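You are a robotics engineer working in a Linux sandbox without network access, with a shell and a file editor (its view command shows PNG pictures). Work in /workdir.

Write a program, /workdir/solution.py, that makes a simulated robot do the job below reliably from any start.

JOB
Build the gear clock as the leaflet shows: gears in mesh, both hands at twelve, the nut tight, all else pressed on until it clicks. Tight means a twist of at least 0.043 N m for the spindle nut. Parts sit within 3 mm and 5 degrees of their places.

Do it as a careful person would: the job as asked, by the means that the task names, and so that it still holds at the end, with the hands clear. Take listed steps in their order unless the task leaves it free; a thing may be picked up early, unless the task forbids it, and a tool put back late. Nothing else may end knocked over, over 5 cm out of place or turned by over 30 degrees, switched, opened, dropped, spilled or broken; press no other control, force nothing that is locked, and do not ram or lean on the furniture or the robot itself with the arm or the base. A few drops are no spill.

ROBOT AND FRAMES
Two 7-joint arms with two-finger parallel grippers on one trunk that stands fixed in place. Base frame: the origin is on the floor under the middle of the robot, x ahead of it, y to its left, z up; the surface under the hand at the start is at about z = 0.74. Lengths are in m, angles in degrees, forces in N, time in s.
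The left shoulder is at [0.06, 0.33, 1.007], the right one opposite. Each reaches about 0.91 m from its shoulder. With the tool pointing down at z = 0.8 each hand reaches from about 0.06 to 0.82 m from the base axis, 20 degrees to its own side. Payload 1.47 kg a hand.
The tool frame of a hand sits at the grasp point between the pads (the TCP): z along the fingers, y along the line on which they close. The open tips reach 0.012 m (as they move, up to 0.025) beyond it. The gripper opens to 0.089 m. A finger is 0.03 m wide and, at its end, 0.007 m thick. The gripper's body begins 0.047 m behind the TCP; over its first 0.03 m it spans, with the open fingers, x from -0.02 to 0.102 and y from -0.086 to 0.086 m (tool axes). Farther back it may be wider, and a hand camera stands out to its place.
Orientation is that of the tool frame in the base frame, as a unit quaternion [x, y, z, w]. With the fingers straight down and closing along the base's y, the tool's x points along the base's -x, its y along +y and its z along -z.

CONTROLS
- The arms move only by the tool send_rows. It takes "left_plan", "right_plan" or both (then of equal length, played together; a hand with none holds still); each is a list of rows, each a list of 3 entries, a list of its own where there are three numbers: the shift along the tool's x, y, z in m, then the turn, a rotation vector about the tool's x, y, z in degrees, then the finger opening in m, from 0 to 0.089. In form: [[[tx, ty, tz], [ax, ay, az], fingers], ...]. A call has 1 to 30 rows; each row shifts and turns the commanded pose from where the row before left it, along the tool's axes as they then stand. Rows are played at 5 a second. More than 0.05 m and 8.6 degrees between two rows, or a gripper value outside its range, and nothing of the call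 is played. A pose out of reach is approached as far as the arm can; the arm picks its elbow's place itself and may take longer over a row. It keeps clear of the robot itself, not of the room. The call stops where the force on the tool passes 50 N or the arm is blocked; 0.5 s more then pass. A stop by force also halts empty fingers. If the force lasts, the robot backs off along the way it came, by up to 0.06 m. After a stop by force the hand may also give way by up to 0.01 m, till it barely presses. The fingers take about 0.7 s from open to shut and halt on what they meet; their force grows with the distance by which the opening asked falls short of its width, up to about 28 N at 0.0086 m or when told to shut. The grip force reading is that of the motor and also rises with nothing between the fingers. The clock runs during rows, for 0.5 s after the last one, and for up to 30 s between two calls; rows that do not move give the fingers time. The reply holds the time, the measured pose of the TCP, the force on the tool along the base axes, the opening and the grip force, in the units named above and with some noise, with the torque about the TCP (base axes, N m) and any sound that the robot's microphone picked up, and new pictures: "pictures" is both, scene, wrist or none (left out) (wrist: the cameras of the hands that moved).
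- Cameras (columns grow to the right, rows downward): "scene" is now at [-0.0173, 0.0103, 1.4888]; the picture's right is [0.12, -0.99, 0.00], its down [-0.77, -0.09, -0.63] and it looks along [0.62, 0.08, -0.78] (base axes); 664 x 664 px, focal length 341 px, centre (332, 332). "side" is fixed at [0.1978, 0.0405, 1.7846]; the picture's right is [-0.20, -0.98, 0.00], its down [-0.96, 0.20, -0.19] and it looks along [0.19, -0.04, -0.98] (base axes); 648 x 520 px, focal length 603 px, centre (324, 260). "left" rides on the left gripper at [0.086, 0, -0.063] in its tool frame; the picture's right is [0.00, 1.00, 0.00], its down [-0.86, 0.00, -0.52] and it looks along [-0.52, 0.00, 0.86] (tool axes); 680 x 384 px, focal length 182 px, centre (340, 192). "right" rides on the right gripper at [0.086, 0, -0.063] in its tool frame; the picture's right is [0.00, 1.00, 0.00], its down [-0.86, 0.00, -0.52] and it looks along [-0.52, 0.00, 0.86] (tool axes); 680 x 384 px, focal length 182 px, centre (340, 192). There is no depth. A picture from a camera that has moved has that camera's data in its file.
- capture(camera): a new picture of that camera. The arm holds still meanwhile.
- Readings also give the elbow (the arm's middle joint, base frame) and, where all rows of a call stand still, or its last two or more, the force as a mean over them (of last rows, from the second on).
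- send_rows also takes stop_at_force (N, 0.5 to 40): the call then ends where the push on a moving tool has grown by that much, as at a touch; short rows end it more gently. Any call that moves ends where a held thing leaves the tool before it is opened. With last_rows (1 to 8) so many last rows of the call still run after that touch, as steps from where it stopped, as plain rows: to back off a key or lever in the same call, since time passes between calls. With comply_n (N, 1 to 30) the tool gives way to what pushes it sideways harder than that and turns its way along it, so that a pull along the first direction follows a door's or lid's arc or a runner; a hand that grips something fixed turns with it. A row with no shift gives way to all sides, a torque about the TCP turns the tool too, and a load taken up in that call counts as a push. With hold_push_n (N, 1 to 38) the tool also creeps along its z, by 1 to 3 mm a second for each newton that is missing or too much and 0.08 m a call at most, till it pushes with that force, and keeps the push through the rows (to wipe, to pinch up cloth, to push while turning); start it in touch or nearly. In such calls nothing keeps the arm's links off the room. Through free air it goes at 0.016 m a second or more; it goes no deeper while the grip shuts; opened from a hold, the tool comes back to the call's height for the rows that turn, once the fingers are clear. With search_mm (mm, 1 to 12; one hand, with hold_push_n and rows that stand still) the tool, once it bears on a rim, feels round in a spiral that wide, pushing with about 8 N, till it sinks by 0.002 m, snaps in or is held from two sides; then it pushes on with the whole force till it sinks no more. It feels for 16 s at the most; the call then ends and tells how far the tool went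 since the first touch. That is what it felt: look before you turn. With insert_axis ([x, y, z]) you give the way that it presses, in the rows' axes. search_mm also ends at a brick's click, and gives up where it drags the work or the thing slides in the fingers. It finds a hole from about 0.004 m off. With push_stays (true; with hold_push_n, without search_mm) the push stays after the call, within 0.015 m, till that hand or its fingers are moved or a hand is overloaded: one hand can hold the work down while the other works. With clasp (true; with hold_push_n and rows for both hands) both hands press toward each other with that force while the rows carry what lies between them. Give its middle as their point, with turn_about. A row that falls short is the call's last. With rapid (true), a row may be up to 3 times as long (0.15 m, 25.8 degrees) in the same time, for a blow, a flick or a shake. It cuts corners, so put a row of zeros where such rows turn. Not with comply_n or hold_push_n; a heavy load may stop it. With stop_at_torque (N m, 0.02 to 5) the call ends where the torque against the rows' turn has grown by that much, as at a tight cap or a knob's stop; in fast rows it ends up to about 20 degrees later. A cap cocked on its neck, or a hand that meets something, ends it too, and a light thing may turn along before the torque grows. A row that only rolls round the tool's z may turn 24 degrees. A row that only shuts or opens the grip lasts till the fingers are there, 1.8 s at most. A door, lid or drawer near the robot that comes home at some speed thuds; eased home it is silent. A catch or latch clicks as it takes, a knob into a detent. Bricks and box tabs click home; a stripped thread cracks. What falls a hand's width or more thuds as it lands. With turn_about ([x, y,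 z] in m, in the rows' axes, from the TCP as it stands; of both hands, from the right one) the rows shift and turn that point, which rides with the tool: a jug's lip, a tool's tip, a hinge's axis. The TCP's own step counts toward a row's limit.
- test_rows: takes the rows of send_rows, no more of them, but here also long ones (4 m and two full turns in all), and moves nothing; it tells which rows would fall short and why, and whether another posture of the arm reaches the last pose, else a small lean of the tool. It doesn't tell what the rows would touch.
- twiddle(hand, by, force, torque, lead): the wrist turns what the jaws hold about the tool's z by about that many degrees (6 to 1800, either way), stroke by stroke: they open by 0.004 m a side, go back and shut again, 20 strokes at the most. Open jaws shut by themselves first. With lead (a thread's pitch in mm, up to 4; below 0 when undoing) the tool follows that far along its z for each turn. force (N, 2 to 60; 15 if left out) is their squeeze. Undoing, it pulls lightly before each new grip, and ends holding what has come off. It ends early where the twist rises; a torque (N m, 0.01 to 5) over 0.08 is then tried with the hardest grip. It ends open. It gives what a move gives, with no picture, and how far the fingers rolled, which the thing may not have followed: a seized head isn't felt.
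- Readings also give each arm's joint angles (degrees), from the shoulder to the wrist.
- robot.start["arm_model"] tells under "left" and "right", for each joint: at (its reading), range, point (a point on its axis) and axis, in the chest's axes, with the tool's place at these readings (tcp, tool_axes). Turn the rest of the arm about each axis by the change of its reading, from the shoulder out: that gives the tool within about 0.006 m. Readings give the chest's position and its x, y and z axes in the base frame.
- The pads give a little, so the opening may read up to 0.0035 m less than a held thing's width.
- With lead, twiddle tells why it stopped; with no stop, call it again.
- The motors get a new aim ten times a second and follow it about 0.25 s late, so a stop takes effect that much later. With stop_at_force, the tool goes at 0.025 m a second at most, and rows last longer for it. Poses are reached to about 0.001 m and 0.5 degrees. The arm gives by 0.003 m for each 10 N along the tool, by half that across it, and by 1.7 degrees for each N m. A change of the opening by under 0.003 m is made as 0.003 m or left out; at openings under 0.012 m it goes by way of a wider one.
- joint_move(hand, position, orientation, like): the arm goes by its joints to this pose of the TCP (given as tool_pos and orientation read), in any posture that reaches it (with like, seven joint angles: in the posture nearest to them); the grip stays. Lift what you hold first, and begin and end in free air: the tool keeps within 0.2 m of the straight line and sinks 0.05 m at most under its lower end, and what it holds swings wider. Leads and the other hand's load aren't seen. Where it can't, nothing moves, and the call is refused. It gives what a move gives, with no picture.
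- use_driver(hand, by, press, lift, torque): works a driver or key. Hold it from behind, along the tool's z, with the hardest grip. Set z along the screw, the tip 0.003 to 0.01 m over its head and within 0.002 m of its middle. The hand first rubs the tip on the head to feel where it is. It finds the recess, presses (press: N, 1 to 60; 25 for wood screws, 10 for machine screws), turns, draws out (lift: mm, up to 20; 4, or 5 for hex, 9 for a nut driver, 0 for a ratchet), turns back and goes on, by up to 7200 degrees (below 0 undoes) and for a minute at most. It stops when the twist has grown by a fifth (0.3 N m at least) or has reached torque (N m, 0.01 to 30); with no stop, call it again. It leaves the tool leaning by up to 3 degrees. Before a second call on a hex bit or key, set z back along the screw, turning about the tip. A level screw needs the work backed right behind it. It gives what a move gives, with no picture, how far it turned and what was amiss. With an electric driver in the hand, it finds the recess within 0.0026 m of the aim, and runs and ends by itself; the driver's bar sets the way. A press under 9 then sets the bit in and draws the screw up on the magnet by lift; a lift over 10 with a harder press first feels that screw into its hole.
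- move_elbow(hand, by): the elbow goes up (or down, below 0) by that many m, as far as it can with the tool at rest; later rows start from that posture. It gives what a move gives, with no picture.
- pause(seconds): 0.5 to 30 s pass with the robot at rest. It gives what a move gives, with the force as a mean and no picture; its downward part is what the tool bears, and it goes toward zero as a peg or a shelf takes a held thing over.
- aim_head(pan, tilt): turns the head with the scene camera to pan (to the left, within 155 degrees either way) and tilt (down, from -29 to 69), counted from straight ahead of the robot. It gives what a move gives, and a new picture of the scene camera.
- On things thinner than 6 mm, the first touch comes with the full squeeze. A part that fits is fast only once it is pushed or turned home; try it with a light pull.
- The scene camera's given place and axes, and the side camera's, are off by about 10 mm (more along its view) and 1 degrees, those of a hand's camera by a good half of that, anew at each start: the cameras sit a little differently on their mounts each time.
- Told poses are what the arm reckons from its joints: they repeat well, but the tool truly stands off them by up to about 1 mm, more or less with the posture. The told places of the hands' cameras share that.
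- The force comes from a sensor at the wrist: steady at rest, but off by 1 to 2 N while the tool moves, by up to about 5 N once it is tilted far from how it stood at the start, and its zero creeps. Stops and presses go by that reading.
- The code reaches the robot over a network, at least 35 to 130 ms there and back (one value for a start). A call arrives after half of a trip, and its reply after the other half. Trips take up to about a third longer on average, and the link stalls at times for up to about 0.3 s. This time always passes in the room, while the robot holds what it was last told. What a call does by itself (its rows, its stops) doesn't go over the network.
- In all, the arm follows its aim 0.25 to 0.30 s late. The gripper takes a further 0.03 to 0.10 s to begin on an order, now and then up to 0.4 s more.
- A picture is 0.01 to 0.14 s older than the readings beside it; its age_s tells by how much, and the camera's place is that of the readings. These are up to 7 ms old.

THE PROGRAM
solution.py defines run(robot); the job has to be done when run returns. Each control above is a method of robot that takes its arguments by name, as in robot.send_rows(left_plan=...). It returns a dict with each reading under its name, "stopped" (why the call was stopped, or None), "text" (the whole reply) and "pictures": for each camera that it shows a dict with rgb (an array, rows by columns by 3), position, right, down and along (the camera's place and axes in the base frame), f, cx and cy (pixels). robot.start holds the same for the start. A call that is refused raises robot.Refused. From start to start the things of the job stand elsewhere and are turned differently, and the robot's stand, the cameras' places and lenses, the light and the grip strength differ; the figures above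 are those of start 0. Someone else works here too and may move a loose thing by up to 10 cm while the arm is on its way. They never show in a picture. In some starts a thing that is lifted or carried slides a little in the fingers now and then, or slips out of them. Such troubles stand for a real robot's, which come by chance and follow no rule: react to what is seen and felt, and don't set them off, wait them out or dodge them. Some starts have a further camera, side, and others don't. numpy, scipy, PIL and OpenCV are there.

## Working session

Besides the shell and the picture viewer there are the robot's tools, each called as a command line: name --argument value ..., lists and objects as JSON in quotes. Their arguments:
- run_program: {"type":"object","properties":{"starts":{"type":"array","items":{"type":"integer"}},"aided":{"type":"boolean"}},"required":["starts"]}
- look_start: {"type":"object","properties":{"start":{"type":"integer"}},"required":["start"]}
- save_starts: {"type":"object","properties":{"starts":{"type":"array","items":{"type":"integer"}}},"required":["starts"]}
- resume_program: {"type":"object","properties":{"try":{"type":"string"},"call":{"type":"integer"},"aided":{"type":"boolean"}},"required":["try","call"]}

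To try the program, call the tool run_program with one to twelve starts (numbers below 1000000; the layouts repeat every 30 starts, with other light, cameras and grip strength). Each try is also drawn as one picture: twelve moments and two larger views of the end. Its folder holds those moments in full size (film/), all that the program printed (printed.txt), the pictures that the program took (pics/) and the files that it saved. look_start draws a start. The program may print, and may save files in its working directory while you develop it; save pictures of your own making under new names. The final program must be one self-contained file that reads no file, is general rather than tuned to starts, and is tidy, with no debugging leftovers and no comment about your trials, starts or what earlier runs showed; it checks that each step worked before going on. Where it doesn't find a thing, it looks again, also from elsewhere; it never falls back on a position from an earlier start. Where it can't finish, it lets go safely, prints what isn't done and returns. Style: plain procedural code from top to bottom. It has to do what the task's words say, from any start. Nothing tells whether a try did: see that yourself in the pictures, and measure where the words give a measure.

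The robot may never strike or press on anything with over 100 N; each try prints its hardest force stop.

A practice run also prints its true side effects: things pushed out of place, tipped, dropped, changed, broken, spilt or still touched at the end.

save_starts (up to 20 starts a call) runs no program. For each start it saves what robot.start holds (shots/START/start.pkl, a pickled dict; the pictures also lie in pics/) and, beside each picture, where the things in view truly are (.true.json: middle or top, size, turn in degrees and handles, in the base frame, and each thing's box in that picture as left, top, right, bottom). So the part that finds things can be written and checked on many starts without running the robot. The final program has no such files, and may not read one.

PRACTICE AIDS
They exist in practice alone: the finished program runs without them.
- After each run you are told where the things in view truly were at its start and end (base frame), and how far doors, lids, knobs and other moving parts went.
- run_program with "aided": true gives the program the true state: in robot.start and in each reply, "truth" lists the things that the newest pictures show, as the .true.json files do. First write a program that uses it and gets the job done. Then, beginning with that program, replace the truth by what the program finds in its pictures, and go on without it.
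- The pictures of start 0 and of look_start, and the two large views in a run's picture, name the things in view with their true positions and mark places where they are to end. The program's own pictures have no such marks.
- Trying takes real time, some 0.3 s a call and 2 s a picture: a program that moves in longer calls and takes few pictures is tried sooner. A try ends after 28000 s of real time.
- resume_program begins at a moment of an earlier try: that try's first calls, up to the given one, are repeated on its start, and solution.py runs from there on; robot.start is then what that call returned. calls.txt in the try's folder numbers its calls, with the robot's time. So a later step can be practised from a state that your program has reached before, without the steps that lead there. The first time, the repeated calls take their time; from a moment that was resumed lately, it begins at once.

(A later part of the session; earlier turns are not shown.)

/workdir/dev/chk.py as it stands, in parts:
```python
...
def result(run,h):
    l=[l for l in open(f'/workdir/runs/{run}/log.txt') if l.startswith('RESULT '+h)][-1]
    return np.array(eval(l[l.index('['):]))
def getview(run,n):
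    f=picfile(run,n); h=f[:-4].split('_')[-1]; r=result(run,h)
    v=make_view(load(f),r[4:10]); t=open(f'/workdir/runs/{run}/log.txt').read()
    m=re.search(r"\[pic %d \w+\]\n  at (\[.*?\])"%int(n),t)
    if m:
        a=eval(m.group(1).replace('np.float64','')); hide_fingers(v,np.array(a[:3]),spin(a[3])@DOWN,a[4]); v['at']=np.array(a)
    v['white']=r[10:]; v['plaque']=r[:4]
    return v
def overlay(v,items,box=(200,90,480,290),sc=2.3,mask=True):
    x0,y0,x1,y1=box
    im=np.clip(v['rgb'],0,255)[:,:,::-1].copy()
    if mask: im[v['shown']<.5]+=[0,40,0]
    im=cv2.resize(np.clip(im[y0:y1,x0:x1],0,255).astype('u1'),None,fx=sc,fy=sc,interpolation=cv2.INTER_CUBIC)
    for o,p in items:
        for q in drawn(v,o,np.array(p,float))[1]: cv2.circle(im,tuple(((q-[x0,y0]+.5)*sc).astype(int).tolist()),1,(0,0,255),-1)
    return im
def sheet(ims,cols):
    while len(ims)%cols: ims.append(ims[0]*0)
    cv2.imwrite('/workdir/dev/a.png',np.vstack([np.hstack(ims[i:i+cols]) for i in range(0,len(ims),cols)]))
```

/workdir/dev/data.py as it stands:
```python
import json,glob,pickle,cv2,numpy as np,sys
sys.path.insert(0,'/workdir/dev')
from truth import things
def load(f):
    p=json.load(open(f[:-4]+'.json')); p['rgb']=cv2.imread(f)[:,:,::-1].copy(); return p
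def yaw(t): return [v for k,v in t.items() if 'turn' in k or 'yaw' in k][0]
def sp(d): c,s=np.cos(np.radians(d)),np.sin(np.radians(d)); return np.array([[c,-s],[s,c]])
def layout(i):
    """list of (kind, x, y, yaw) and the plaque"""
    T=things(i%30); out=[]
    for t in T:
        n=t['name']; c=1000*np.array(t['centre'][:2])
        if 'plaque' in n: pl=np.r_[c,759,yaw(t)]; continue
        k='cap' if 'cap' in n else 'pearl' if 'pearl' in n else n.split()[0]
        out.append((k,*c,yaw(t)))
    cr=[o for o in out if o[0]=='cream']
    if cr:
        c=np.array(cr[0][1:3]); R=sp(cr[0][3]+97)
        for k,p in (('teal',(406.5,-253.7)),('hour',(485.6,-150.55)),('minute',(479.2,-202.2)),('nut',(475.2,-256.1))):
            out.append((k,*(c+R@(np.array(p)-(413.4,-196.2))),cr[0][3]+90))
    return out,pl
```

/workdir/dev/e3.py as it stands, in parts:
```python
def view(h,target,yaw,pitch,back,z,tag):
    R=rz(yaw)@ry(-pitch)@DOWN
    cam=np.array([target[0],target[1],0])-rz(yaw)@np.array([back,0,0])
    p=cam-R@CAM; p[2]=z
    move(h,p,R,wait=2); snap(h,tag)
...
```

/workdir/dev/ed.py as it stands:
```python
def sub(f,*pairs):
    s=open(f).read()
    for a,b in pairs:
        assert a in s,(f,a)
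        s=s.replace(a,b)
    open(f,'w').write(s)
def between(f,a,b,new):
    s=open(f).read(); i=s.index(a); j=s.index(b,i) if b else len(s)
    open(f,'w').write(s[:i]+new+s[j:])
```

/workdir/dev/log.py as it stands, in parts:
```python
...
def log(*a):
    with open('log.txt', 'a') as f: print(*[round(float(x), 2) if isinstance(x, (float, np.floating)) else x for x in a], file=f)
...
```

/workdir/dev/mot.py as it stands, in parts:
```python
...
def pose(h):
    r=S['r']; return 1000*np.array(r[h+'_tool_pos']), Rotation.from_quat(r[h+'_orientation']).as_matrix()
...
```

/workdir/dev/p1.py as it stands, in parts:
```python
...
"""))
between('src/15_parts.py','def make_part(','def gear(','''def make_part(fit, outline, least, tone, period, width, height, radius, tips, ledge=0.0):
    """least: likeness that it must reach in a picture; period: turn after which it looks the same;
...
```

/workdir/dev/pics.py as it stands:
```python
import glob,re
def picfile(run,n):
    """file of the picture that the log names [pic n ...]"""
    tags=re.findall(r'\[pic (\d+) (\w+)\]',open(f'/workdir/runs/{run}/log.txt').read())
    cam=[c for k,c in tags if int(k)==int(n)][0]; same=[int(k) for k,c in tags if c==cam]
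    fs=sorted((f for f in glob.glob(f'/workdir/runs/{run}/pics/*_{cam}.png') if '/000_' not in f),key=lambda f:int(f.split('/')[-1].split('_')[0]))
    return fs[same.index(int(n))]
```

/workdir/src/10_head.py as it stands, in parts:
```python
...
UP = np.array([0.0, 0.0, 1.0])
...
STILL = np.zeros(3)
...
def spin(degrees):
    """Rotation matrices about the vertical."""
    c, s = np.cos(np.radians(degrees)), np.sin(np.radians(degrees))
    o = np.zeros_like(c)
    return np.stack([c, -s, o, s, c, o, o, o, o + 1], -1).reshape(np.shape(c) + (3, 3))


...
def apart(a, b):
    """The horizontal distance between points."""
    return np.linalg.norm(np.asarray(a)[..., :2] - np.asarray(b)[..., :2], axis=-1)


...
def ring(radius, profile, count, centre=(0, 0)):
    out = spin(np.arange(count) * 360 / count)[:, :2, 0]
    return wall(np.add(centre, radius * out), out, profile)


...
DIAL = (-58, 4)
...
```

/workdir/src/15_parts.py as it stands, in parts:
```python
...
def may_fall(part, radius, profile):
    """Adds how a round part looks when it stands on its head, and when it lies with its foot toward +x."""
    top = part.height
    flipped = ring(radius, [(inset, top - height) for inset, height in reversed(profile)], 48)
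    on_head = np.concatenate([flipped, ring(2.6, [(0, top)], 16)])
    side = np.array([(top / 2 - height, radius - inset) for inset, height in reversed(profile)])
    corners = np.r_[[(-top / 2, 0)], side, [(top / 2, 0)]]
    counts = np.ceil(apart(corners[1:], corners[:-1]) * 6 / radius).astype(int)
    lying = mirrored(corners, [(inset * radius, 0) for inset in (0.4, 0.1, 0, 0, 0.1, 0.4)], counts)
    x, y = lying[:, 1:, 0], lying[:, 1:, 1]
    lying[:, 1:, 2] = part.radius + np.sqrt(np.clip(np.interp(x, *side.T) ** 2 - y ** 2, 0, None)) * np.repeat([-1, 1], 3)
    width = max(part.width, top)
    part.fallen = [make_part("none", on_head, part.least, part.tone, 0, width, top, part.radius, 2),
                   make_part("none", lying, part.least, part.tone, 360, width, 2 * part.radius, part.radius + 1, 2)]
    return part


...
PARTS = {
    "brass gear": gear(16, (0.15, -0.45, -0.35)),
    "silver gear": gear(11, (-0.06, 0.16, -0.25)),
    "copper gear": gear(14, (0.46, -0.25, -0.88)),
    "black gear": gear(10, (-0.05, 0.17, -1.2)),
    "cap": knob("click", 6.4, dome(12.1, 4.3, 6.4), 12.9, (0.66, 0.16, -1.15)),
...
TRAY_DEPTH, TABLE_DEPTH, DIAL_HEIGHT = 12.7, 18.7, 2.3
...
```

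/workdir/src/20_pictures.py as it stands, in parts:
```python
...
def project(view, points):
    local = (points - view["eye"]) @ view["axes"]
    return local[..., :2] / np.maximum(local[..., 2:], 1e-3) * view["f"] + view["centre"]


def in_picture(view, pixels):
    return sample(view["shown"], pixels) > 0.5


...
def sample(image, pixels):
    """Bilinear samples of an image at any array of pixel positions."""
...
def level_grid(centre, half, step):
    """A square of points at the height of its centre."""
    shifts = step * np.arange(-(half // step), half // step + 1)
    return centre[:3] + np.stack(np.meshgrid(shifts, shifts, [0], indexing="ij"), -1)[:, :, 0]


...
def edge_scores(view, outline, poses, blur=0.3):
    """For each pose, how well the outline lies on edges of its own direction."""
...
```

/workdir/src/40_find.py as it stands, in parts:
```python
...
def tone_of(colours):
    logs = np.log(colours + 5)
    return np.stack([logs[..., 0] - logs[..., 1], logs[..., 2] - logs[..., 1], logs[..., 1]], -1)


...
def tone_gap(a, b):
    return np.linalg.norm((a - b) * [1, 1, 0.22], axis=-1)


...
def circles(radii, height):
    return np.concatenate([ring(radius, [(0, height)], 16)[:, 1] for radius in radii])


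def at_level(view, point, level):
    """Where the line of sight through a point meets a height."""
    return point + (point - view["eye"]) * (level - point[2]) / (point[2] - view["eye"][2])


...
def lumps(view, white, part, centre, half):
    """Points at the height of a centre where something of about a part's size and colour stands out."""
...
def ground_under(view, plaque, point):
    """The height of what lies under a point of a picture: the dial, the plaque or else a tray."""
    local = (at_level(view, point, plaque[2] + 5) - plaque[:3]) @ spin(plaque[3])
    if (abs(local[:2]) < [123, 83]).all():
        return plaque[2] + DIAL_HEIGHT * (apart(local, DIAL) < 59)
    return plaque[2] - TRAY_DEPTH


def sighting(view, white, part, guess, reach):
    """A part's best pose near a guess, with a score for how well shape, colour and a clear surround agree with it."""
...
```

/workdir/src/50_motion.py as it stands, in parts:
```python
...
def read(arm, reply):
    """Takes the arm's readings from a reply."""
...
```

```bash
cd /workdir && grep "TIP OVER\|down at\|!!\|short" runs/023_start0/log.txt | cut -c1-190 | head -40; python3 - <<'E'
import json
for l in open('runs/023_start0/log.txt'):
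    if l.startswith('DATA'):
        _,n,k,tag,j=l.split(' ',4); t=json.loads(j)
        if 'centre' in t and tag!='over': print(n,k,tag,'tilt',t['tilt'],'yaw',t['yaw'],'foot',t['foot_top_z'][0],'off',[round(1000*a-b) for a,b in zip(t['centre'],t['point'])][:2])
E
```

```text
TIP OVER [451.56 108.22 760.8 ] [-0.19 -0.37 -0.06] [0.2  0.04 0.06] [-45.8, 11.8, 55.3, 149.1, 102.4, 44.2, -156.3] [ 153.1  364.2 1288.1]
   down at [-4.76 12.68 27.7 ] 12.9
TIP OVER [451.56 108.22 760.8 ] [0.1  0.28 0.29] [-0.15  0.05 -0.15] [-11.3, 7.0, 19.8, 149.6, 103.4, 51.1, -154.1] [ 147.   328.9 1292. ]
   down at [-5.06 14.68 29.7 ] 12.9
TIP OVER [451.56 108.22 760.8 ] [0.48 0.56 0.3 ] [ 0.1  -0.03 -0.08] [-9.5, 7.1, 18.5, 149.3, 104.0, 50.9, -154.2] [ 147.1  328.  1292. ]
   down at [-3.76 11.98 27.5 ] 12.9
TIP OVER [451.56 108.22 760.8 ] [ 0.65 -0.19  0.44] [ 0.07 -0.21 -0.28] [-8.0, 6.6, 16.6, 149.7, 103.6, 51.2, -153.8] [ 144.9  327.  1292.1]
   down at [-5.16 16.68 28.1 ] 12.9
   !! None stopped in row 8 (left hand): the held thing left the tool; the commanded pose is now the measured one
   go short left [372.8 233.6 833.5] [400.  182.2 833.1] [ 0.14 -0.09  6.2 ] [-7.6, -6.5, 31.5, 147.9, 5.6, 37.7, -140.6]
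   !! None stopped in row 4 (left hand): the held thing left the tool; the commanded pose is now the measured one
TIP OVER [445.7   51.96 760.8 ] [-0.5  -0.28  0.8 ] [-0.39  0.14  0.12] [-34.1, 61.9, 66.6, 147.7, -5.4, -33.9, -66.5] [ 309.  -440.1 1127.1]
   down at [ -4.   -12.36  25.9 ] 11.9
TIP OVER [445.7   51.96 760.8 ] [ 0.5  -0.13  0.28] [0.01 0.07 0.07] [-36.9, 67.9, 72.2, 147.5, 6.7, -33.1, -80.8] [ 312.  -457.1 1102. ]
   down at [ -5.2  -13.16  23.5 ] 11.9
   !! None stopped in row 3 (right hand): the held thing left the tool; the commanded pose is now the measured one
   go short right [410.91 101.06 833.5 ] [410.7 101.8 824.9] [ 0.08 -0.16 -0.  ] [48.8, 26.1, 2.4, 106.7, -1.7, 47.2, -127.9]
TIP OVER [445.7   51.96 760.8 ] [ 0.28 -0.53 -0.59] [-0.29  0.07  0.26] [-38.5, 83.9, 82.7, 144.2, 31.6, -38.5, -111.9] [ 320.8 -471.1 1031.9]
   down at [-2.6  -8.86 31.1 ] 27.6
TIP OVER [445.7   51.96 760.8 ] [-0.12  0.13 -0.11] [-0.2   0.04 -0.06] [-5.4, 19.6, 41.2, 136.0, 131.2, 32.1, -166.4] [ 197.9 -307.8 1269.9]
   down at [ -5.7  -15.26  27.3 ] 27.3
TIP OVER [445.7   51.96 760.8 ] [-0.54 -0.5   0.04] [-0.02 -0.02 -0.06] [-2.3, 19.0, 38.2, 135.8, 131.0, 32.7, -165.2] [ 195.8 -303.  1271. ]
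   down at [ -5.   -12.56  28.2 ] 28.3
TIP OVER [445.7   51.96 760.8 ] [ 0.35 -0.05  0.42] [-0.07 -0.21  0.28] [1.2, 17.6, 34.5, 136.4, 130.3, 33.8, -163.1] [ 189.2 -297.9 1272.9]
   down at [ -5.7  -16.56  30.6 ] 28.3
TIP OVER [445.7   51.96 760.8 ] [-0.81 -0.05  0.23] [0.1  0.35 0.16] [-35.6, 66.6, 70.6, 147.1, 3.1, -33.2, -76.7] [ 312.8 -450.1 1107. ]
   down at [-3.8  -9.36 31.8 ] 29.0
TIP OVER [445.7   51.96 760.8 ] [0.28 0.24 0.06] [-0.1  -0.3   0.15] [-38.7, 72.5, 76.4, 147.5, 16.8, -34.0, -92.1] [ 312.9 -466.9 1083. ]
   down at [ -5.7  -15.66  32.9 ] 25.5
TIP OVER [445.7   51.96 760.8 ] [-0.16 -0.44 -0.02] [-0.07  0.01  0.02] [-39.9, 80.2, 81.0, 146.2, 27.7, -36.6, -106.6] [ 316.1 -476.1 1048.8]
   down at [ -6.   -15.96  32.1 ] 28.3
TIP OVER [445.7   51.96 760.8 ] [-0.19 -0.44  0.14] [-0.29  0.03 -0.22] [-6.3, 18.9, 41.6, 136.9, 131.1, 32.5, -166.4] [ 195.1 -310.1 1272. ]
   down at [ -7.3  -20.76  35.1 ] 26.2
155 cap tray tilt 0 yaw -90.0 foot 0.746 off [0, 0]
172 cap tipped tilt 90 yaw 36.0 foot 0.757 off [-14, 24]
190 cap tipped tilt 0 yaw -46.0 foot 0.761 off [-3, 6]
207 cap tipped tilt 85 yaw 26.0 foot 0.756 off [-14, 28]
224 cap tipped tilt 0 yaw -48.0 foot 0.761 off [-2, 8]
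237 cap drop4 tilt 0 yaw -21.0 foot 0.746 off [-5, 0]
255 cap drop18 tilt 0 yaw -43.0 foot 0.746 off [-12, 11]
273 cap drop18 tilt 0 yaw -67.0 foot 0.761 off [9, -23]
293 cap drop30 tilt 90 yaw -148.0 foot 0.737 off [81, -106]
303 cap tray tilt 0 yaw -90.0 foot 0.746 off [0, 0]
316 cap drop4 tilt 0 yaw -115.0 foot 0.746 off [-2, 4]
334 cap drop18 tilt 90 yaw -148.0 foot 0.737 off [-7, -40]
350 cap tray tilt 0 yaw -90.0 foot 0.746 off [0, 0]
363 cap drop4 tilt 90 yaw -28.0 foot 0.743 off [-61, -14]
381 cap drop18 tilt 90 yaw -49.0 foot 0.755 off [-13, 16]
399 cap drop18 tilt 90 yaw 63.0 foot 0.755 off [20, -53]
417 cap drop30 tilt 0 yaw 78.0 foot 0.758 off [20, -24]
427 cap tray tilt 0 yaw -90.0 foot 0.746 off [0, 0]
440 cap drop4 tilt 126 yaw 16.0 foot 0.742 off [-90, -42]
458 cap drop18 tilt 90 yaw -148.0 foot 0.737 off [43, -30]
477 pearl tray tilt 0 yaw -97.0 foot 0.746 off [0, 0]
494 pearl tipped tilt 98 yaw 160.0 foot 0.758 off [2, -3]
511 pearl tipped tilt 90 yaw 132.0 foot 0.759 off [3, 3]
530 pearl drop4 tilt 96 yaw -163.0 foot 0.737 off [26, 9]
546 pearl tray tilt 0 yaw -97.0 foot 0.746 off [0, 0]
560 pearl drop4 tilt 0 yaw -69.0 foot 0.758 off [-6, 6]
578 pearl tray tilt 0 yaw -97.0 foot 0.746 off [0, 0]
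591 pearl drop4 tilt 0 yaw -68.0 foot 0.758 off [73, -11]
607 pearl tray tilt 0 yaw -97.0 foot 0.746 off [0, 0]
620 pearl drop4 tilt 0 yaw -56.0 foot 0.758 off [15, 1]
638 pearl drop18 tilt 90 yaw 177.0 foot 0.756 off [-1, 19]
656 pink_rose tray tilt 0 yaw -97.0 foot 0.746 off [0, 0]
673 pink_rose tipped tilt 80 yaw 169.0 foot 0.755 off [3, -4]
690 pink_rose tipped tilt 151 yaw 138.0 foot 0.755 off [-2, -8]
707 pink_rose tipped tilt 167 yaw 140.0 foot 0.756 off [-4, 2]
724 pink_rose tipped tilt 149 yaw 134.0 foot 0.754 off [-2, 13]
737 pink_rose drop4 tilt 165 yaw 116.0 foot 0.753 off [6, -7]
755 pink_rose drop18 tilt 78 yaw 8.0 foot 0.733 off [-32, 29]
773 pink_rose drop18 tilt 167 yaw -68.0 foot 0.735 off [-17, 32]
791 pink_rose drop30 tilt 161 yaw -103.0 foot 0.753 off [-10, -32]
803 cream_rose tray tilt 0 yaw -97.0 foot 0.746 off [0, 0]
820 cream_rose tipped tilt 80 yaw 157.0 foot 0.755 off [-3, -2]
837 cream_rose tipped tilt 149 yaw 137.0 foot 0.755 off [0, -9]
854 cream_rose tipped tilt 167 yaw 140.0 foot 0.756 off [-2, 1]
871 cream_rose tipped tilt 86 yaw 151.0 foot 0.753 off [0, -10]
884 cream_rose drop4 tilt 167 yaw -167.0 foot 0.74 off [-6, -37]
902 cream_rose drop18 tilt 167 yaw -170.0 foot 0.74 off [19, -58]
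920 cream_rose drop18 tilt 90 yaw -175.0 foot 0.754 off [5, 0]
```

```bash
cd /workdir/dev && cat > drops.py <<'E'
exec(open('chk.py').read())
import json
def log(*a): pass
def samples(run):
    for l in open(f'/workdir/runs/{run}/log.txt'):
        if l.startswith('DATA'):
            _,n,k,tag,j=l.split(' ',4); t=json.loads(j)
            if 'centre' in t: yield int(n),k.replace('_',' '),tag,t
def sample_view(run,n,t):
    v=getview(run,n); v['plaque']=np.array(t['plaque']); return v,1000*np.array(t['centre'])-[0,0,1]
E
cat > t38.py <<'E'
exec(open('drops.py').read())
ims=[]; run=sys.argv[1]
for n,k,tag,t in samples(run):
    if tag not in ('over','tipped','tray'): continue
    v,p=sample_view(run,n,t); c=project(v,p).astype(int); h=26 if 'rose' not in k else 44
    if not (h<c[0]<680-h and h<c[1]<384-h): continue
    im=cv2.resize(overlay(v,[],(c[0]-h,c[1]-h,c[0]+h,c[1]+h),3,False),(150,150)); cv2.putText(im,f"{n} t{t['tilt']}",(2,12),0,.45,(0,255,255),1); ims.append(im)
sheet(ims,10)
E
python3 t38.py 023_start0
```

```text
(no output)
```

View /workdir/dev/a.png

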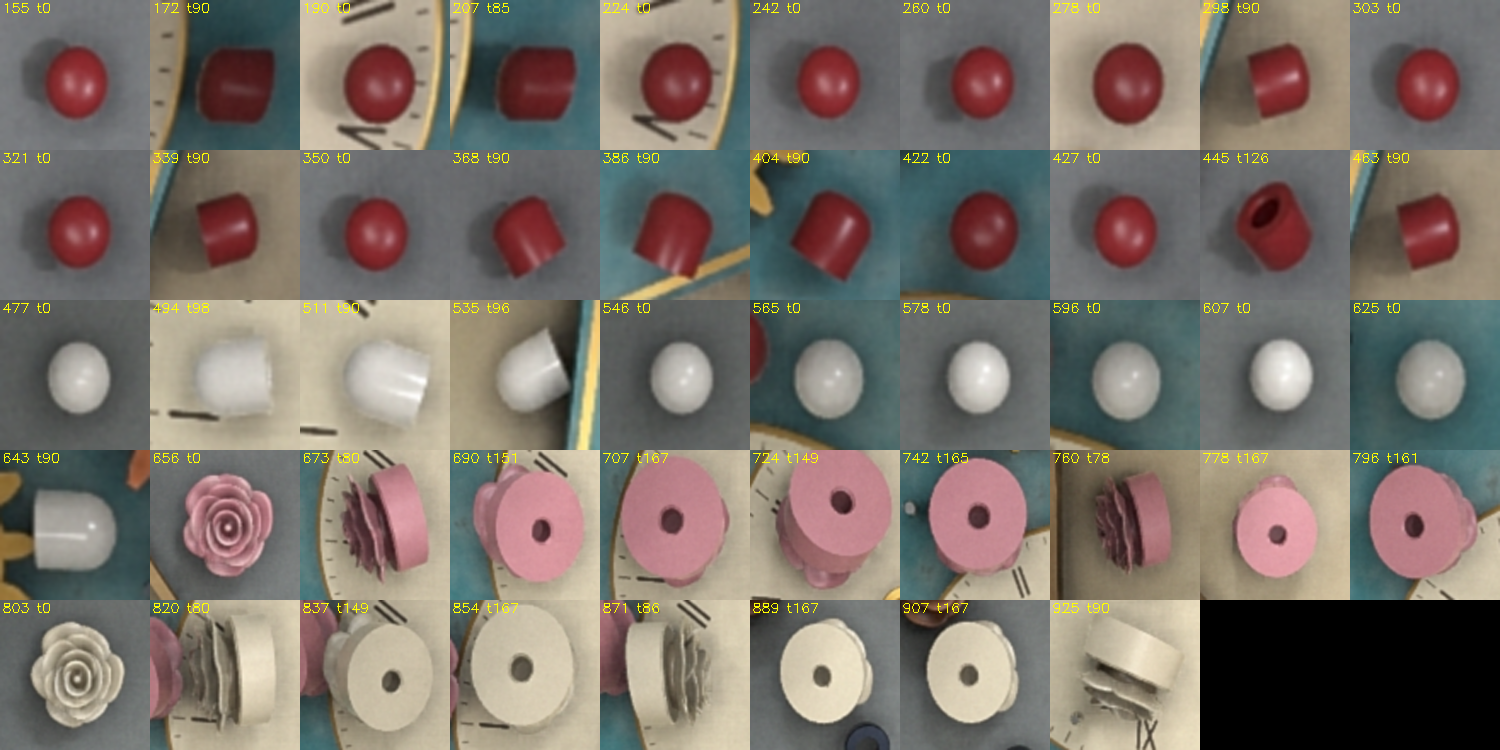

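```bash
cd /workdir && python3 - <<'E'
import sys; sys.path.insert(0,'dev')
from ed import *
sub('src/15_parts.py',('''    flipped = ring(radius, [(inset, top - height) for inset, height in reversed(profile)], 48)
    on_head = np.concatenate([flipped, ring(2.6, [(0, top)], 16)])
''','''    on_head = np.concatenate([ring(radius, [(0, top / 2), (0, top)], 40), ring(2.6, [(0, top)], 20)])
'''))
E
cd dev; cat > t39.py <<'E'
exec(open('drops.py').read())
ims=[]
for run in sys.argv[1:]:
  for n,k,tag,t in samples(run):
    if tag not in ('over','tipped','tray'): continue
    v,p=sample_view(run,n,t); part=PARTS[k]; g=ground_under(v,v['plaque'],p)
    CANDS=[]
    ss=[sighting(v,v['white'],q,np.r_[p[:2]+[1.5,-1],g,0],5) for q in [part]+part.fallen]
    b=int(np.argmax([s.score for s in ss])); true=0 if t['tilt']<30 else 1 if t['tilt']>120 else 2
    print(n,k,t['tilt'],'' if b==true else 'WRONG',np.array([s.score for s in ss]),'edge',np.array([c[2] for c in CANDS]),'tone',round(float(tone_gap(CANDS[b][3],part.tone)),2),'crowd',round(CANDS[b][4],2),(ss[b].pose[:2]-p[:2]).round(1),round(g-p[2]+ss[b].part.height/2))
    c=project(v,p).astype(int); h=26 if 'rose' not in k else 44
    if true and (h<c[0]<680-h and h<c[1]<384-h):
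        im=overlay(v,[(ss[b].part.outline,ss[b].pose)],(c[0]-h,c[1]-h,c[0]+h,c[1]+h),75/h,False)[:150,:150].copy(); cv2.putText(im,f"{n} t{t['tilt']}",(2,12),0,.45,(0,255,255),1); ims.append(im)
sheet(ims,9)
E
python3 t39.py 023_start0
```

```text
155 cap 0  [0.63 0.4  0.36] edge [0.75 0.57 0.55] tone 0.21 crowd 0.17 [0.8 1.1] 1
172 cap 90 WRONG [0.42 0.16 0.42] edge [0.56 0.35 0.61] tone 0.24 crowd 0.19 [0.1 2.2] 2
190 cap 0  [0.46 0.17 0.18] edge [0.85 0.64 0.63] tone 0.2 crowd 0.58 [0.8 1.2] 1
207 cap 85 WRONG [0.42 0.17 0.41] edge [0.62 0.43 0.66] tone 0.32 crowd 0.08 [-0.5  2. ] 2
224 cap 0  [0.54 0.29 0.32] edge [0.81 0.6  0.63] tone 0.23 crowd 0.42 [0.8 0.5] 1
242 cap 0  [0.61 0.4  0.41] edge [0.74 0.58 0.58] tone 0.22 crowd 0.02 [0.5 0.5] 1
260 cap 0  [0.6  0.38 0.41] edge [0.74 0.56 0.58] tone 0.24 crowd 0.06 [0.5 1.3] 1
278 cap 0  [0.74 0.5  0.45] edge [0.87 0.69 0.64] tone 0.23 crowd 0.0 [1.  0.7] 1
298 cap 90  [0.47 0.14 0.47] edge [0.62 0.35 0.69] tone 0.28 crowd 0.02 [0.5 0.4] 7
303 cap 0  [0.63 0.4  0.39] edge [0.75 0.57 0.58] tone 0.21 crowd 0.12 [0.9 1. ] 1
321 cap 0  [0.6  0.37 0.39] edge [0.73 0.56 0.56] tone 0.23 crowd 0.1 [0.7 0.6] 1
339 cap 90  [0.42 0.1  0.45] edge [0.6  0.34 0.68] tone 0.3 crowd 0.02 [0.3 0.5] 7
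350 cap 0  [0.63 0.39 0.44] edge [0.75 0.57 0.59] tone 0.2 crowd 0.12 [0.9 1.1] 1
368 cap 90  [0.31 0.11 0.37] edge [0.53 0.38 0.64] tone 0.37 crowd 0.19 [0.9 0.4] 1
386 cap 90  [0.32 0.11 0.43] edge [0.55 0.39 0.67] tone 0.32 crowd 0.23 [0.6 0.5] 2
404 cap 90  [0.44 0.15 0.47] edge [0.61 0.4  0.72] tone 0.33 crowd 0.06 [0.9 1.1] 2
422 cap 0  [0.61 0.36 0.36] edge [0.75 0.56 0.56] tone 0.25 crowd 0.08 [0.6 1.3] 2
427 cap 0  [0.63 0.41 0.4 ] edge [0.75 0.58 0.58] tone 0.21 crowd 0.1 [0.6 0.9] 1
445 cap 126 WRONG [0.34 0.1  0.27] edge [0.55 0.37 0.52] tone 0.35 crowd 0.1 [1.  0.8] 0
463 cap 90  [0.45 0.11 0.46] edge [0.61 0.34 0.68] tone 0.28 crowd 0.04 [0.4 0.4] 7
477 pearl 0  [0.81 0.52 0.47] edge [0.86 0.62 0.56] tone 0.08 crowd 0.0 [0.1 0.3] 0
494 pearl 98 WRONG [0.41 0.2  0.31] edge [0.46 0.3  0.41] tone 0.09 crowd 0.12 [0.7 1.4] 1
511 pearl 90 WRONG [0.38 0.2  0.35] edge [0.44 0.31 0.46] tone 0.1 crowd 0.17 [1.7 1.5] 1
535 pearl 96  [0.39 0.24 0.42] edge [0.57 0.44 0.59] tone 0.09 crowd 0.33 [-0.6  0.2] 7
546 pearl 0  [0.8  0.48 0.43] edge [0.85 0.58 0.53] tone 0.08 crowd 0.0 [0.1 0.6] 0
565 pearl 0  [0.8  0.47 0.46] edge [0.84 0.56 0.55] tone 0.07 crowd 0.15 [0.4 0. ] 1
578 pearl 0  [0.8  0.46 0.46] edge [0.86 0.57 0.57] tone 0.1 crowd 0.0 [ 0.1 -0.1] 0
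596 pearl 0  [0.79 0.44 0.43] edge [0.83 0.53 0.53] tone 0.07 crowd 0.1 [ 0.8 -0. ] 1
607 pearl 0  [0.79 0.45 0.46] edge [0.86 0.56 0.57] tone 0.11 crowd 0.02 [0.1 0.5] 0
625 pearl 0  [0.78 0.39 0.43] edge [0.82 0.49 0.52] tone 0.07 crowd 0.0 [0.6 0.4] 1
643 pearl 90  [0.45 0.22 0.69] edge [0.5  0.31 0.78] tone 0.07 crowd 0.15 [ 0.5 -0.3] 2
656 pink rose 0  [0.47 0.41 0.36] edge [0.59 0.58 0.47] tone 0.19 crowd 0.0 [ 0.  -0.2] 1
673 pink rose 80  [0.13 0.04 0.15] edge [0.19 0.19 0.33] tone 0.21 crowd 0.25 [-1.7 -6. ] 1
690 pink rose 151  [0.26 0.31 0.21] edge [0.36 0.46 0.36] tone 0.17 crowd 0.19 [2.7 4. ] 1
707 pink rose 167  [0.29 0.44 0.24] edge [0.39 0.58 0.38] tone 0.15 crowd 0.1 [-1.   0.1] 2
724 pink rose 149 WRONG [0.17 0.15 0.19] edge [0.26 0.29 0.33] tone 0.15 crowd 0.17 [0.2 4.2] 5
742 pink rose 165 WRONG [0.42 0.42 0.24] edge [0.52 0.57 0.38] tone 0.16 crowd 0.19 [-0.8  0.5] 2
760 pink rose 78 WRONG [0.1  0.11 0.08] edge [0.17 0.19 0.27] tone 0.04 crowd 0.0 [-0.5  1.5] 3
778 pink rose 167  [0.25 0.31 0.21] edge [0.36 0.47 0.37] tone 0.19 crowd 0.02 [ 1.8 -0.8] 8
796 pink rose 161 WRONG [0.42 0.34 0.25] edge [0.5  0.47 0.42] tone 0.14 crowd 0.1 [ 0.2 -1.7] 2
803 cream rose 0  [0.52 0.49 0.4 ] edge [0.59 0.61 0.5 ] tone 0.12 crowd 0.02 [ 0.1 -0.2] 1
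820 cream rose 80 WRONG [0.17 0.11 0.15] edge [0.2  0.2  0.28] tone 0.06 crowd 0.08 [-2.5  0.3] -3
837 cream rose 149  [0.24 0.31 0.28] edge [0.32 0.44 0.41] tone 0.13 crowd 0.19 [3.  3.7] 0
854 cream rose 167  [0.32 0.42 0.2 ] edge [0.4  0.55 0.33] tone 0.14 crowd 0.15 [-2.2  0.1] 2
871 cream rose 86  [0.17 0.13 0.3 ] edge [0.2  0.23 0.4 ] tone 0.08 crowd 0.12 [-2.3  1.6] 2
889 cream rose 167  [0.47 0.58 0.31] edge [0.57 0.72 0.46] tone 0.16 crowd 0.06 [-1.1 -0.6] 2
907 cream rose 167  [0.48 0.54 0.29] edge [0.57 0.68 0.43] tone 0.15 crowd 0.1 [-1.2 -0.5] 2
925 cream rose 90  [0.05 0.05 0.15] edge [0.13 0.17 0.25] tone 0.09 crowd 0.08 [-1. -1.] 2
```

View /workdir/dev/a.png

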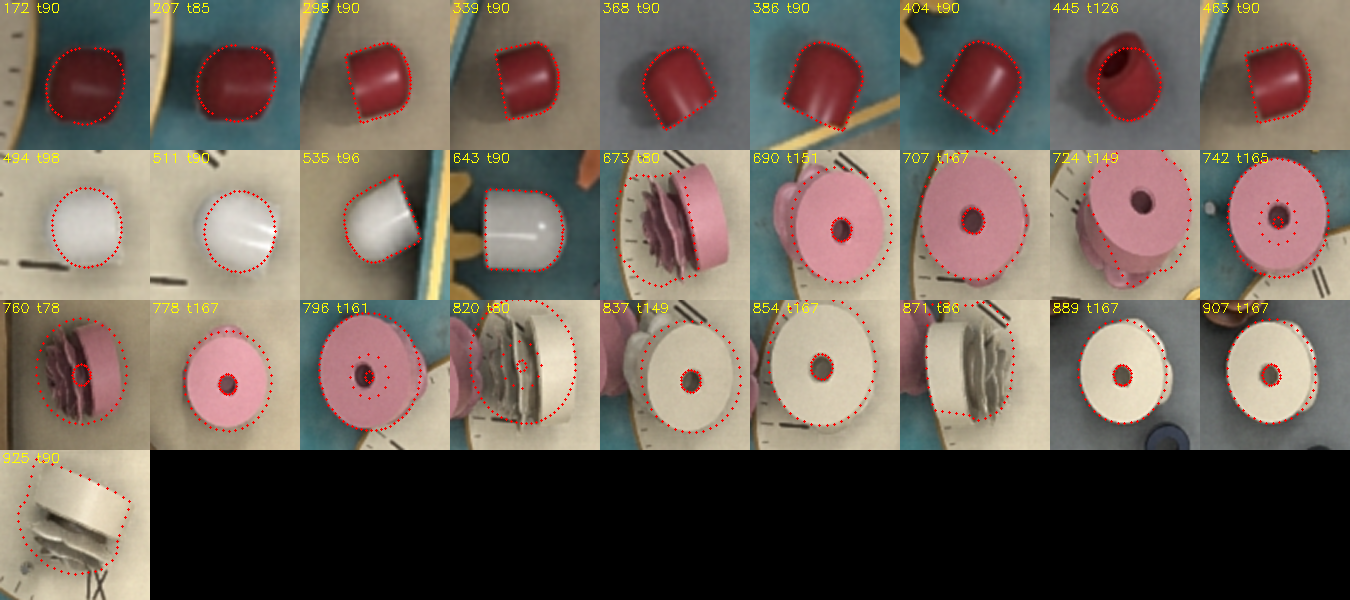

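```bash
cd /workdir/dev; cat > t40.py <<'E'
exec(open('drops.py').read())
def lumps2(view, white, part, centre, half):
    grid = level_grid(centre, half + 36, 2)
    pixels = project(view, grid)
    colours = sample(view["rgb"], pixels)
    tones, ground = tone_of(colours) - white, tone_of(cv2.medianBlur(colours.astype(np.uint8), 21) + 0.0) - white
    near = tone_gap(tones, part.tone)
    stuff = np.exp(-(near / 0.35) ** 2) * np.clip((tone_gap(tones, ground) - 0.02) / (0.5*tone_gap(ground, part.tone)+0.01), 0, 1) * in_picture(view, pixels)
    span = apart(level_grid(STILL, 36, 2), STILL)
    core, halo = span < part.radius, (span > part.radius + 3) & (span < part.radius + 9)
    pattern = core / core.sum() - halo / halo.sum()
    scores = cv2.matchTemplate(stuff.astype(np.float32), pattern.astype(np.float32), cv2.TM_CCORR)
    peaks = (scores == cv2.dilate(scores, np.ones((7, 7)))) & (scores > max(0.1, 0.3 * scores.max()))
    return grid[18:-18, 18:-18][peaks][np.argsort(-scores[peaks])[:10]]
def cases():
    run='023_start0'; S=list(samples(run))
    final={}
    for n,k,tag,t in S:
        if tag=='tray': idx=len(final)
        final[idx]=(n,k,t)
    for n0,k,t in final.values():
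        for n,_,_,t2 in S:
            if n>=n0: yield run,n,k,t,np.array(t2['plaque'])
    for n,k,tag,t in S:
        if tag!='tray': yield run,n,k,t,np.array(t['plaque'])
    for n in (428,472,499,501,503): yield '021_start8',n,'pearl',dict(centre=[.589,.089,.7675],tilt=90),np.array([553.4,65.2,758.1,272.3])
if __name__=='__main__':
  import collections; st=collections.defaultdict(list); cache={}
  for run,n,k,t,pl in cases():
    if (run,n) not in cache: cache[run,n]=getview(run,n)
    v=cache[run,n]; p=1000*np.array(t['centre'])-[0,0,1]; part=PARTS[k]
    if apart(v['eye'],p)>130 or not in_picture(v,project(v,p+circles([8],0))).all(): continue
    lev=pl[2]-TRAY_DEPTH+part.height/2; q=at_level(v,p,lev); row=[]
    if abs(q-v['at'][:3])[:2].max()>150: continue
    for f in (lumps,lumps2):
        L=f(v,v['white'],part,np.r_[v['at'][:2],lev],150); d=apart(L,q) if len(L) else np.array([99])
        row.append(int(d.argmin()) if d.min()<max(6,.6*part.radius) else 99)
    st[k,tuple(p[:2].round()),t['tilt']].append(tuple(row))
  for k,r in st.items():
    if np.max(r)>2: print(k[0],np.array(k[1]),k[2],r[:9])
  print(len(st))
E
python3 t40.py
```

```text
cap [405.  83.] 0 [(0, 0), (0, 0), (0, 0), (0, 0), (0, 0), (0, 0), (0, 0), (0, 0), (1, 1)]
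pearl [416.  -8.] 96 [(4, 1), (5, 6), (4, 7), (4, 4), (2, 6), (4, 99), (8, 99), (4, 5), (6, 7)]
pearl [411. 101.] 0 [(0, 0), (0, 0), (0, 0), (1, 99), (1, 99), (99, 99), (0, 0), (0, 0), (0, 0)]
pink rose [427.  28.] 161 [(0, 0), (0, 0), (0, 0), (0, 0), (0, 0), (99, 99), (0, 99), (0, 99), (0, 0)]
cream rose [481.  44.] 90 [(99, 99), (7, 99), (99, 99)]
pearl [448.  49.] 98 [(99, 0)]
pearl [449.  55.] 90 [(99, 0)]
cream rose [443.  50.] 80 [(1, 3)]
cream rose [446.  43.] 149 [(3, 99)]
cream rose [444.  53.] 167 [(99, 99)]
pearl [589.  89.] 90 [(99, 99), (99, 99)]
37
```

```bash
cd /workdir/dev; cat > t41.py <<'E'
exec(open('t40.py').read().split("if __name__")[0])
import time
def ground_under(view, plaque, point):
    local = (at_level(view, point, plaque[2] + 5) - plaque[:3]) @ spin(plaque[3])
    on=(abs(local[...,:2]) < [123, 83]).all(-1)
    return plaque[2] + np.where(on, DIAL_HEIGHT * (apart(local, DIAL) < 59), -TRAY_DEPTH)
def at_level(view, point, level):
    return point + (point - view["eye"]) * ((level - point[...,2]) / (point[...,2] - view["eye"][2]))[...,None]
def rounds(view, white, plaque, part, centre, half):
    grid = level_grid(centre, half, 2)
    pixels=project(view,grid)
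    tones=tone_of(sample(cv2.blur(view["rgb"],(5,5)),pixels))-white
    gap=cv2.blur(tone_gap(tones,part.tone),(int(part.radius*.6)|1,)*2)
    ground=ground_under(view,plaque,grid)
    poses=np.concatenate([at_level(view,grid,ground+part.height/2)-part.height/2*UP,0*grid[...,:1]],-1)
    ok=(gap<.45)&in_picture(view,pixels)
    scores=np.full(gap.shape,-1,np.float32)
    if ok.any(): scores[ok]=edge_scores(view,part.outline[::2],poses[ok],1.2)-0.6*gap[ok]
    peaks = (scores == cv2.dilate(scores, np.ones((7, 7)))) & (scores > 0)
    return grid[peaks][np.argsort(-scores[peaks])[:20]],np.sort(scores[peaks])[::-1]
import collections; st=collections.defaultdict(list); cache={}; T=[]
for run,n,k,t,pl in cases():
    if (run,n) not in cache: cache[run,n]=getview(run,n)
    v=cache[run,n]; p=1000*np.array(t['centre'])-[0,0,1]; part=PARTS[k]
    if apart(v['eye'],p)>130 or not in_picture(v,project(v,p+circles([8],0))).all(): continue
    lev=pl[2]-TRAY_DEPTH+part.height/2; q=at_level(v,p,lev); row=[]
    if abs(q-v['at'][:3])[:2].max()>150: continue
    t0=time.time(); L2,sc=rounds(v,v['white'],pl,part,np.r_[v['at'][:2],lev],150); T.append(time.time()-t0)
    for L in (lumps(v,v['white'],part,np.r_[v['at'][:2],lev],150),L2):
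        d=apart(L,q) if len(L) else np.array([99])
        row.append(int(d.argmin()) if d.min()<max(6,.6*part.radius) else 99)
    st[k,tuple(p[:2].round()),t['tilt']].append(tuple(row))
for k,r in st.items():
    if np.max(r)>3: print(k[0],np.array(k[1]),k[2],r[:9])
print(len(st),np.mean(T))
E
python3 t41.py
```

```text
cap [409. 188.] 90 [(0, 0), (1, 0), (1, 0), (1, 2), (2, 0), (1, 1), (0, 1), (0, 1), (1, 1)]
cap [405.  83.] 0 [(0, 0), (0, 0), (0, 0), (0, 0), (0, 0), (0, 1), (0, 0), (0, 0), (1, 0)]
pearl [416.  -8.] 96 [(4, 0), (5, 99), (4, 99), (4, 99), (2, 99), (4, 99), (8, 15), (4, 2), (6, 14)]
pearl [411. 101.] 0 [(0, 0), (0, 2), (0, 0), (1, 1), (1, 99), (99, 99), (0, 1), (0, 0), (0, 0)]
pink rose [427.  28.] 161 [(0, 0), (0, 0), (0, 0), (0, 0), (0, 99), (99, 0), (0, 99), (0, 99), (0, 0)]
cream rose [481.  44.] 90 [(99, 99), (7, 99), (99, 99)]
pearl [448.  49.] 98 [(99, 0)]
pearl [449.  55.] 90 [(99, 0)]
cream rose [443.  50.] 80 [(1, 13)]
cream rose [446.  43.] 149 [(3, 7)]
cream rose [444.  53.] 167 [(99, 0)]
cream rose [446.  42.] 86 [(0, 9)]
pearl [589.  89.] 90 [(99, 1), (99, 2)]
37 0.04091295870867642
```

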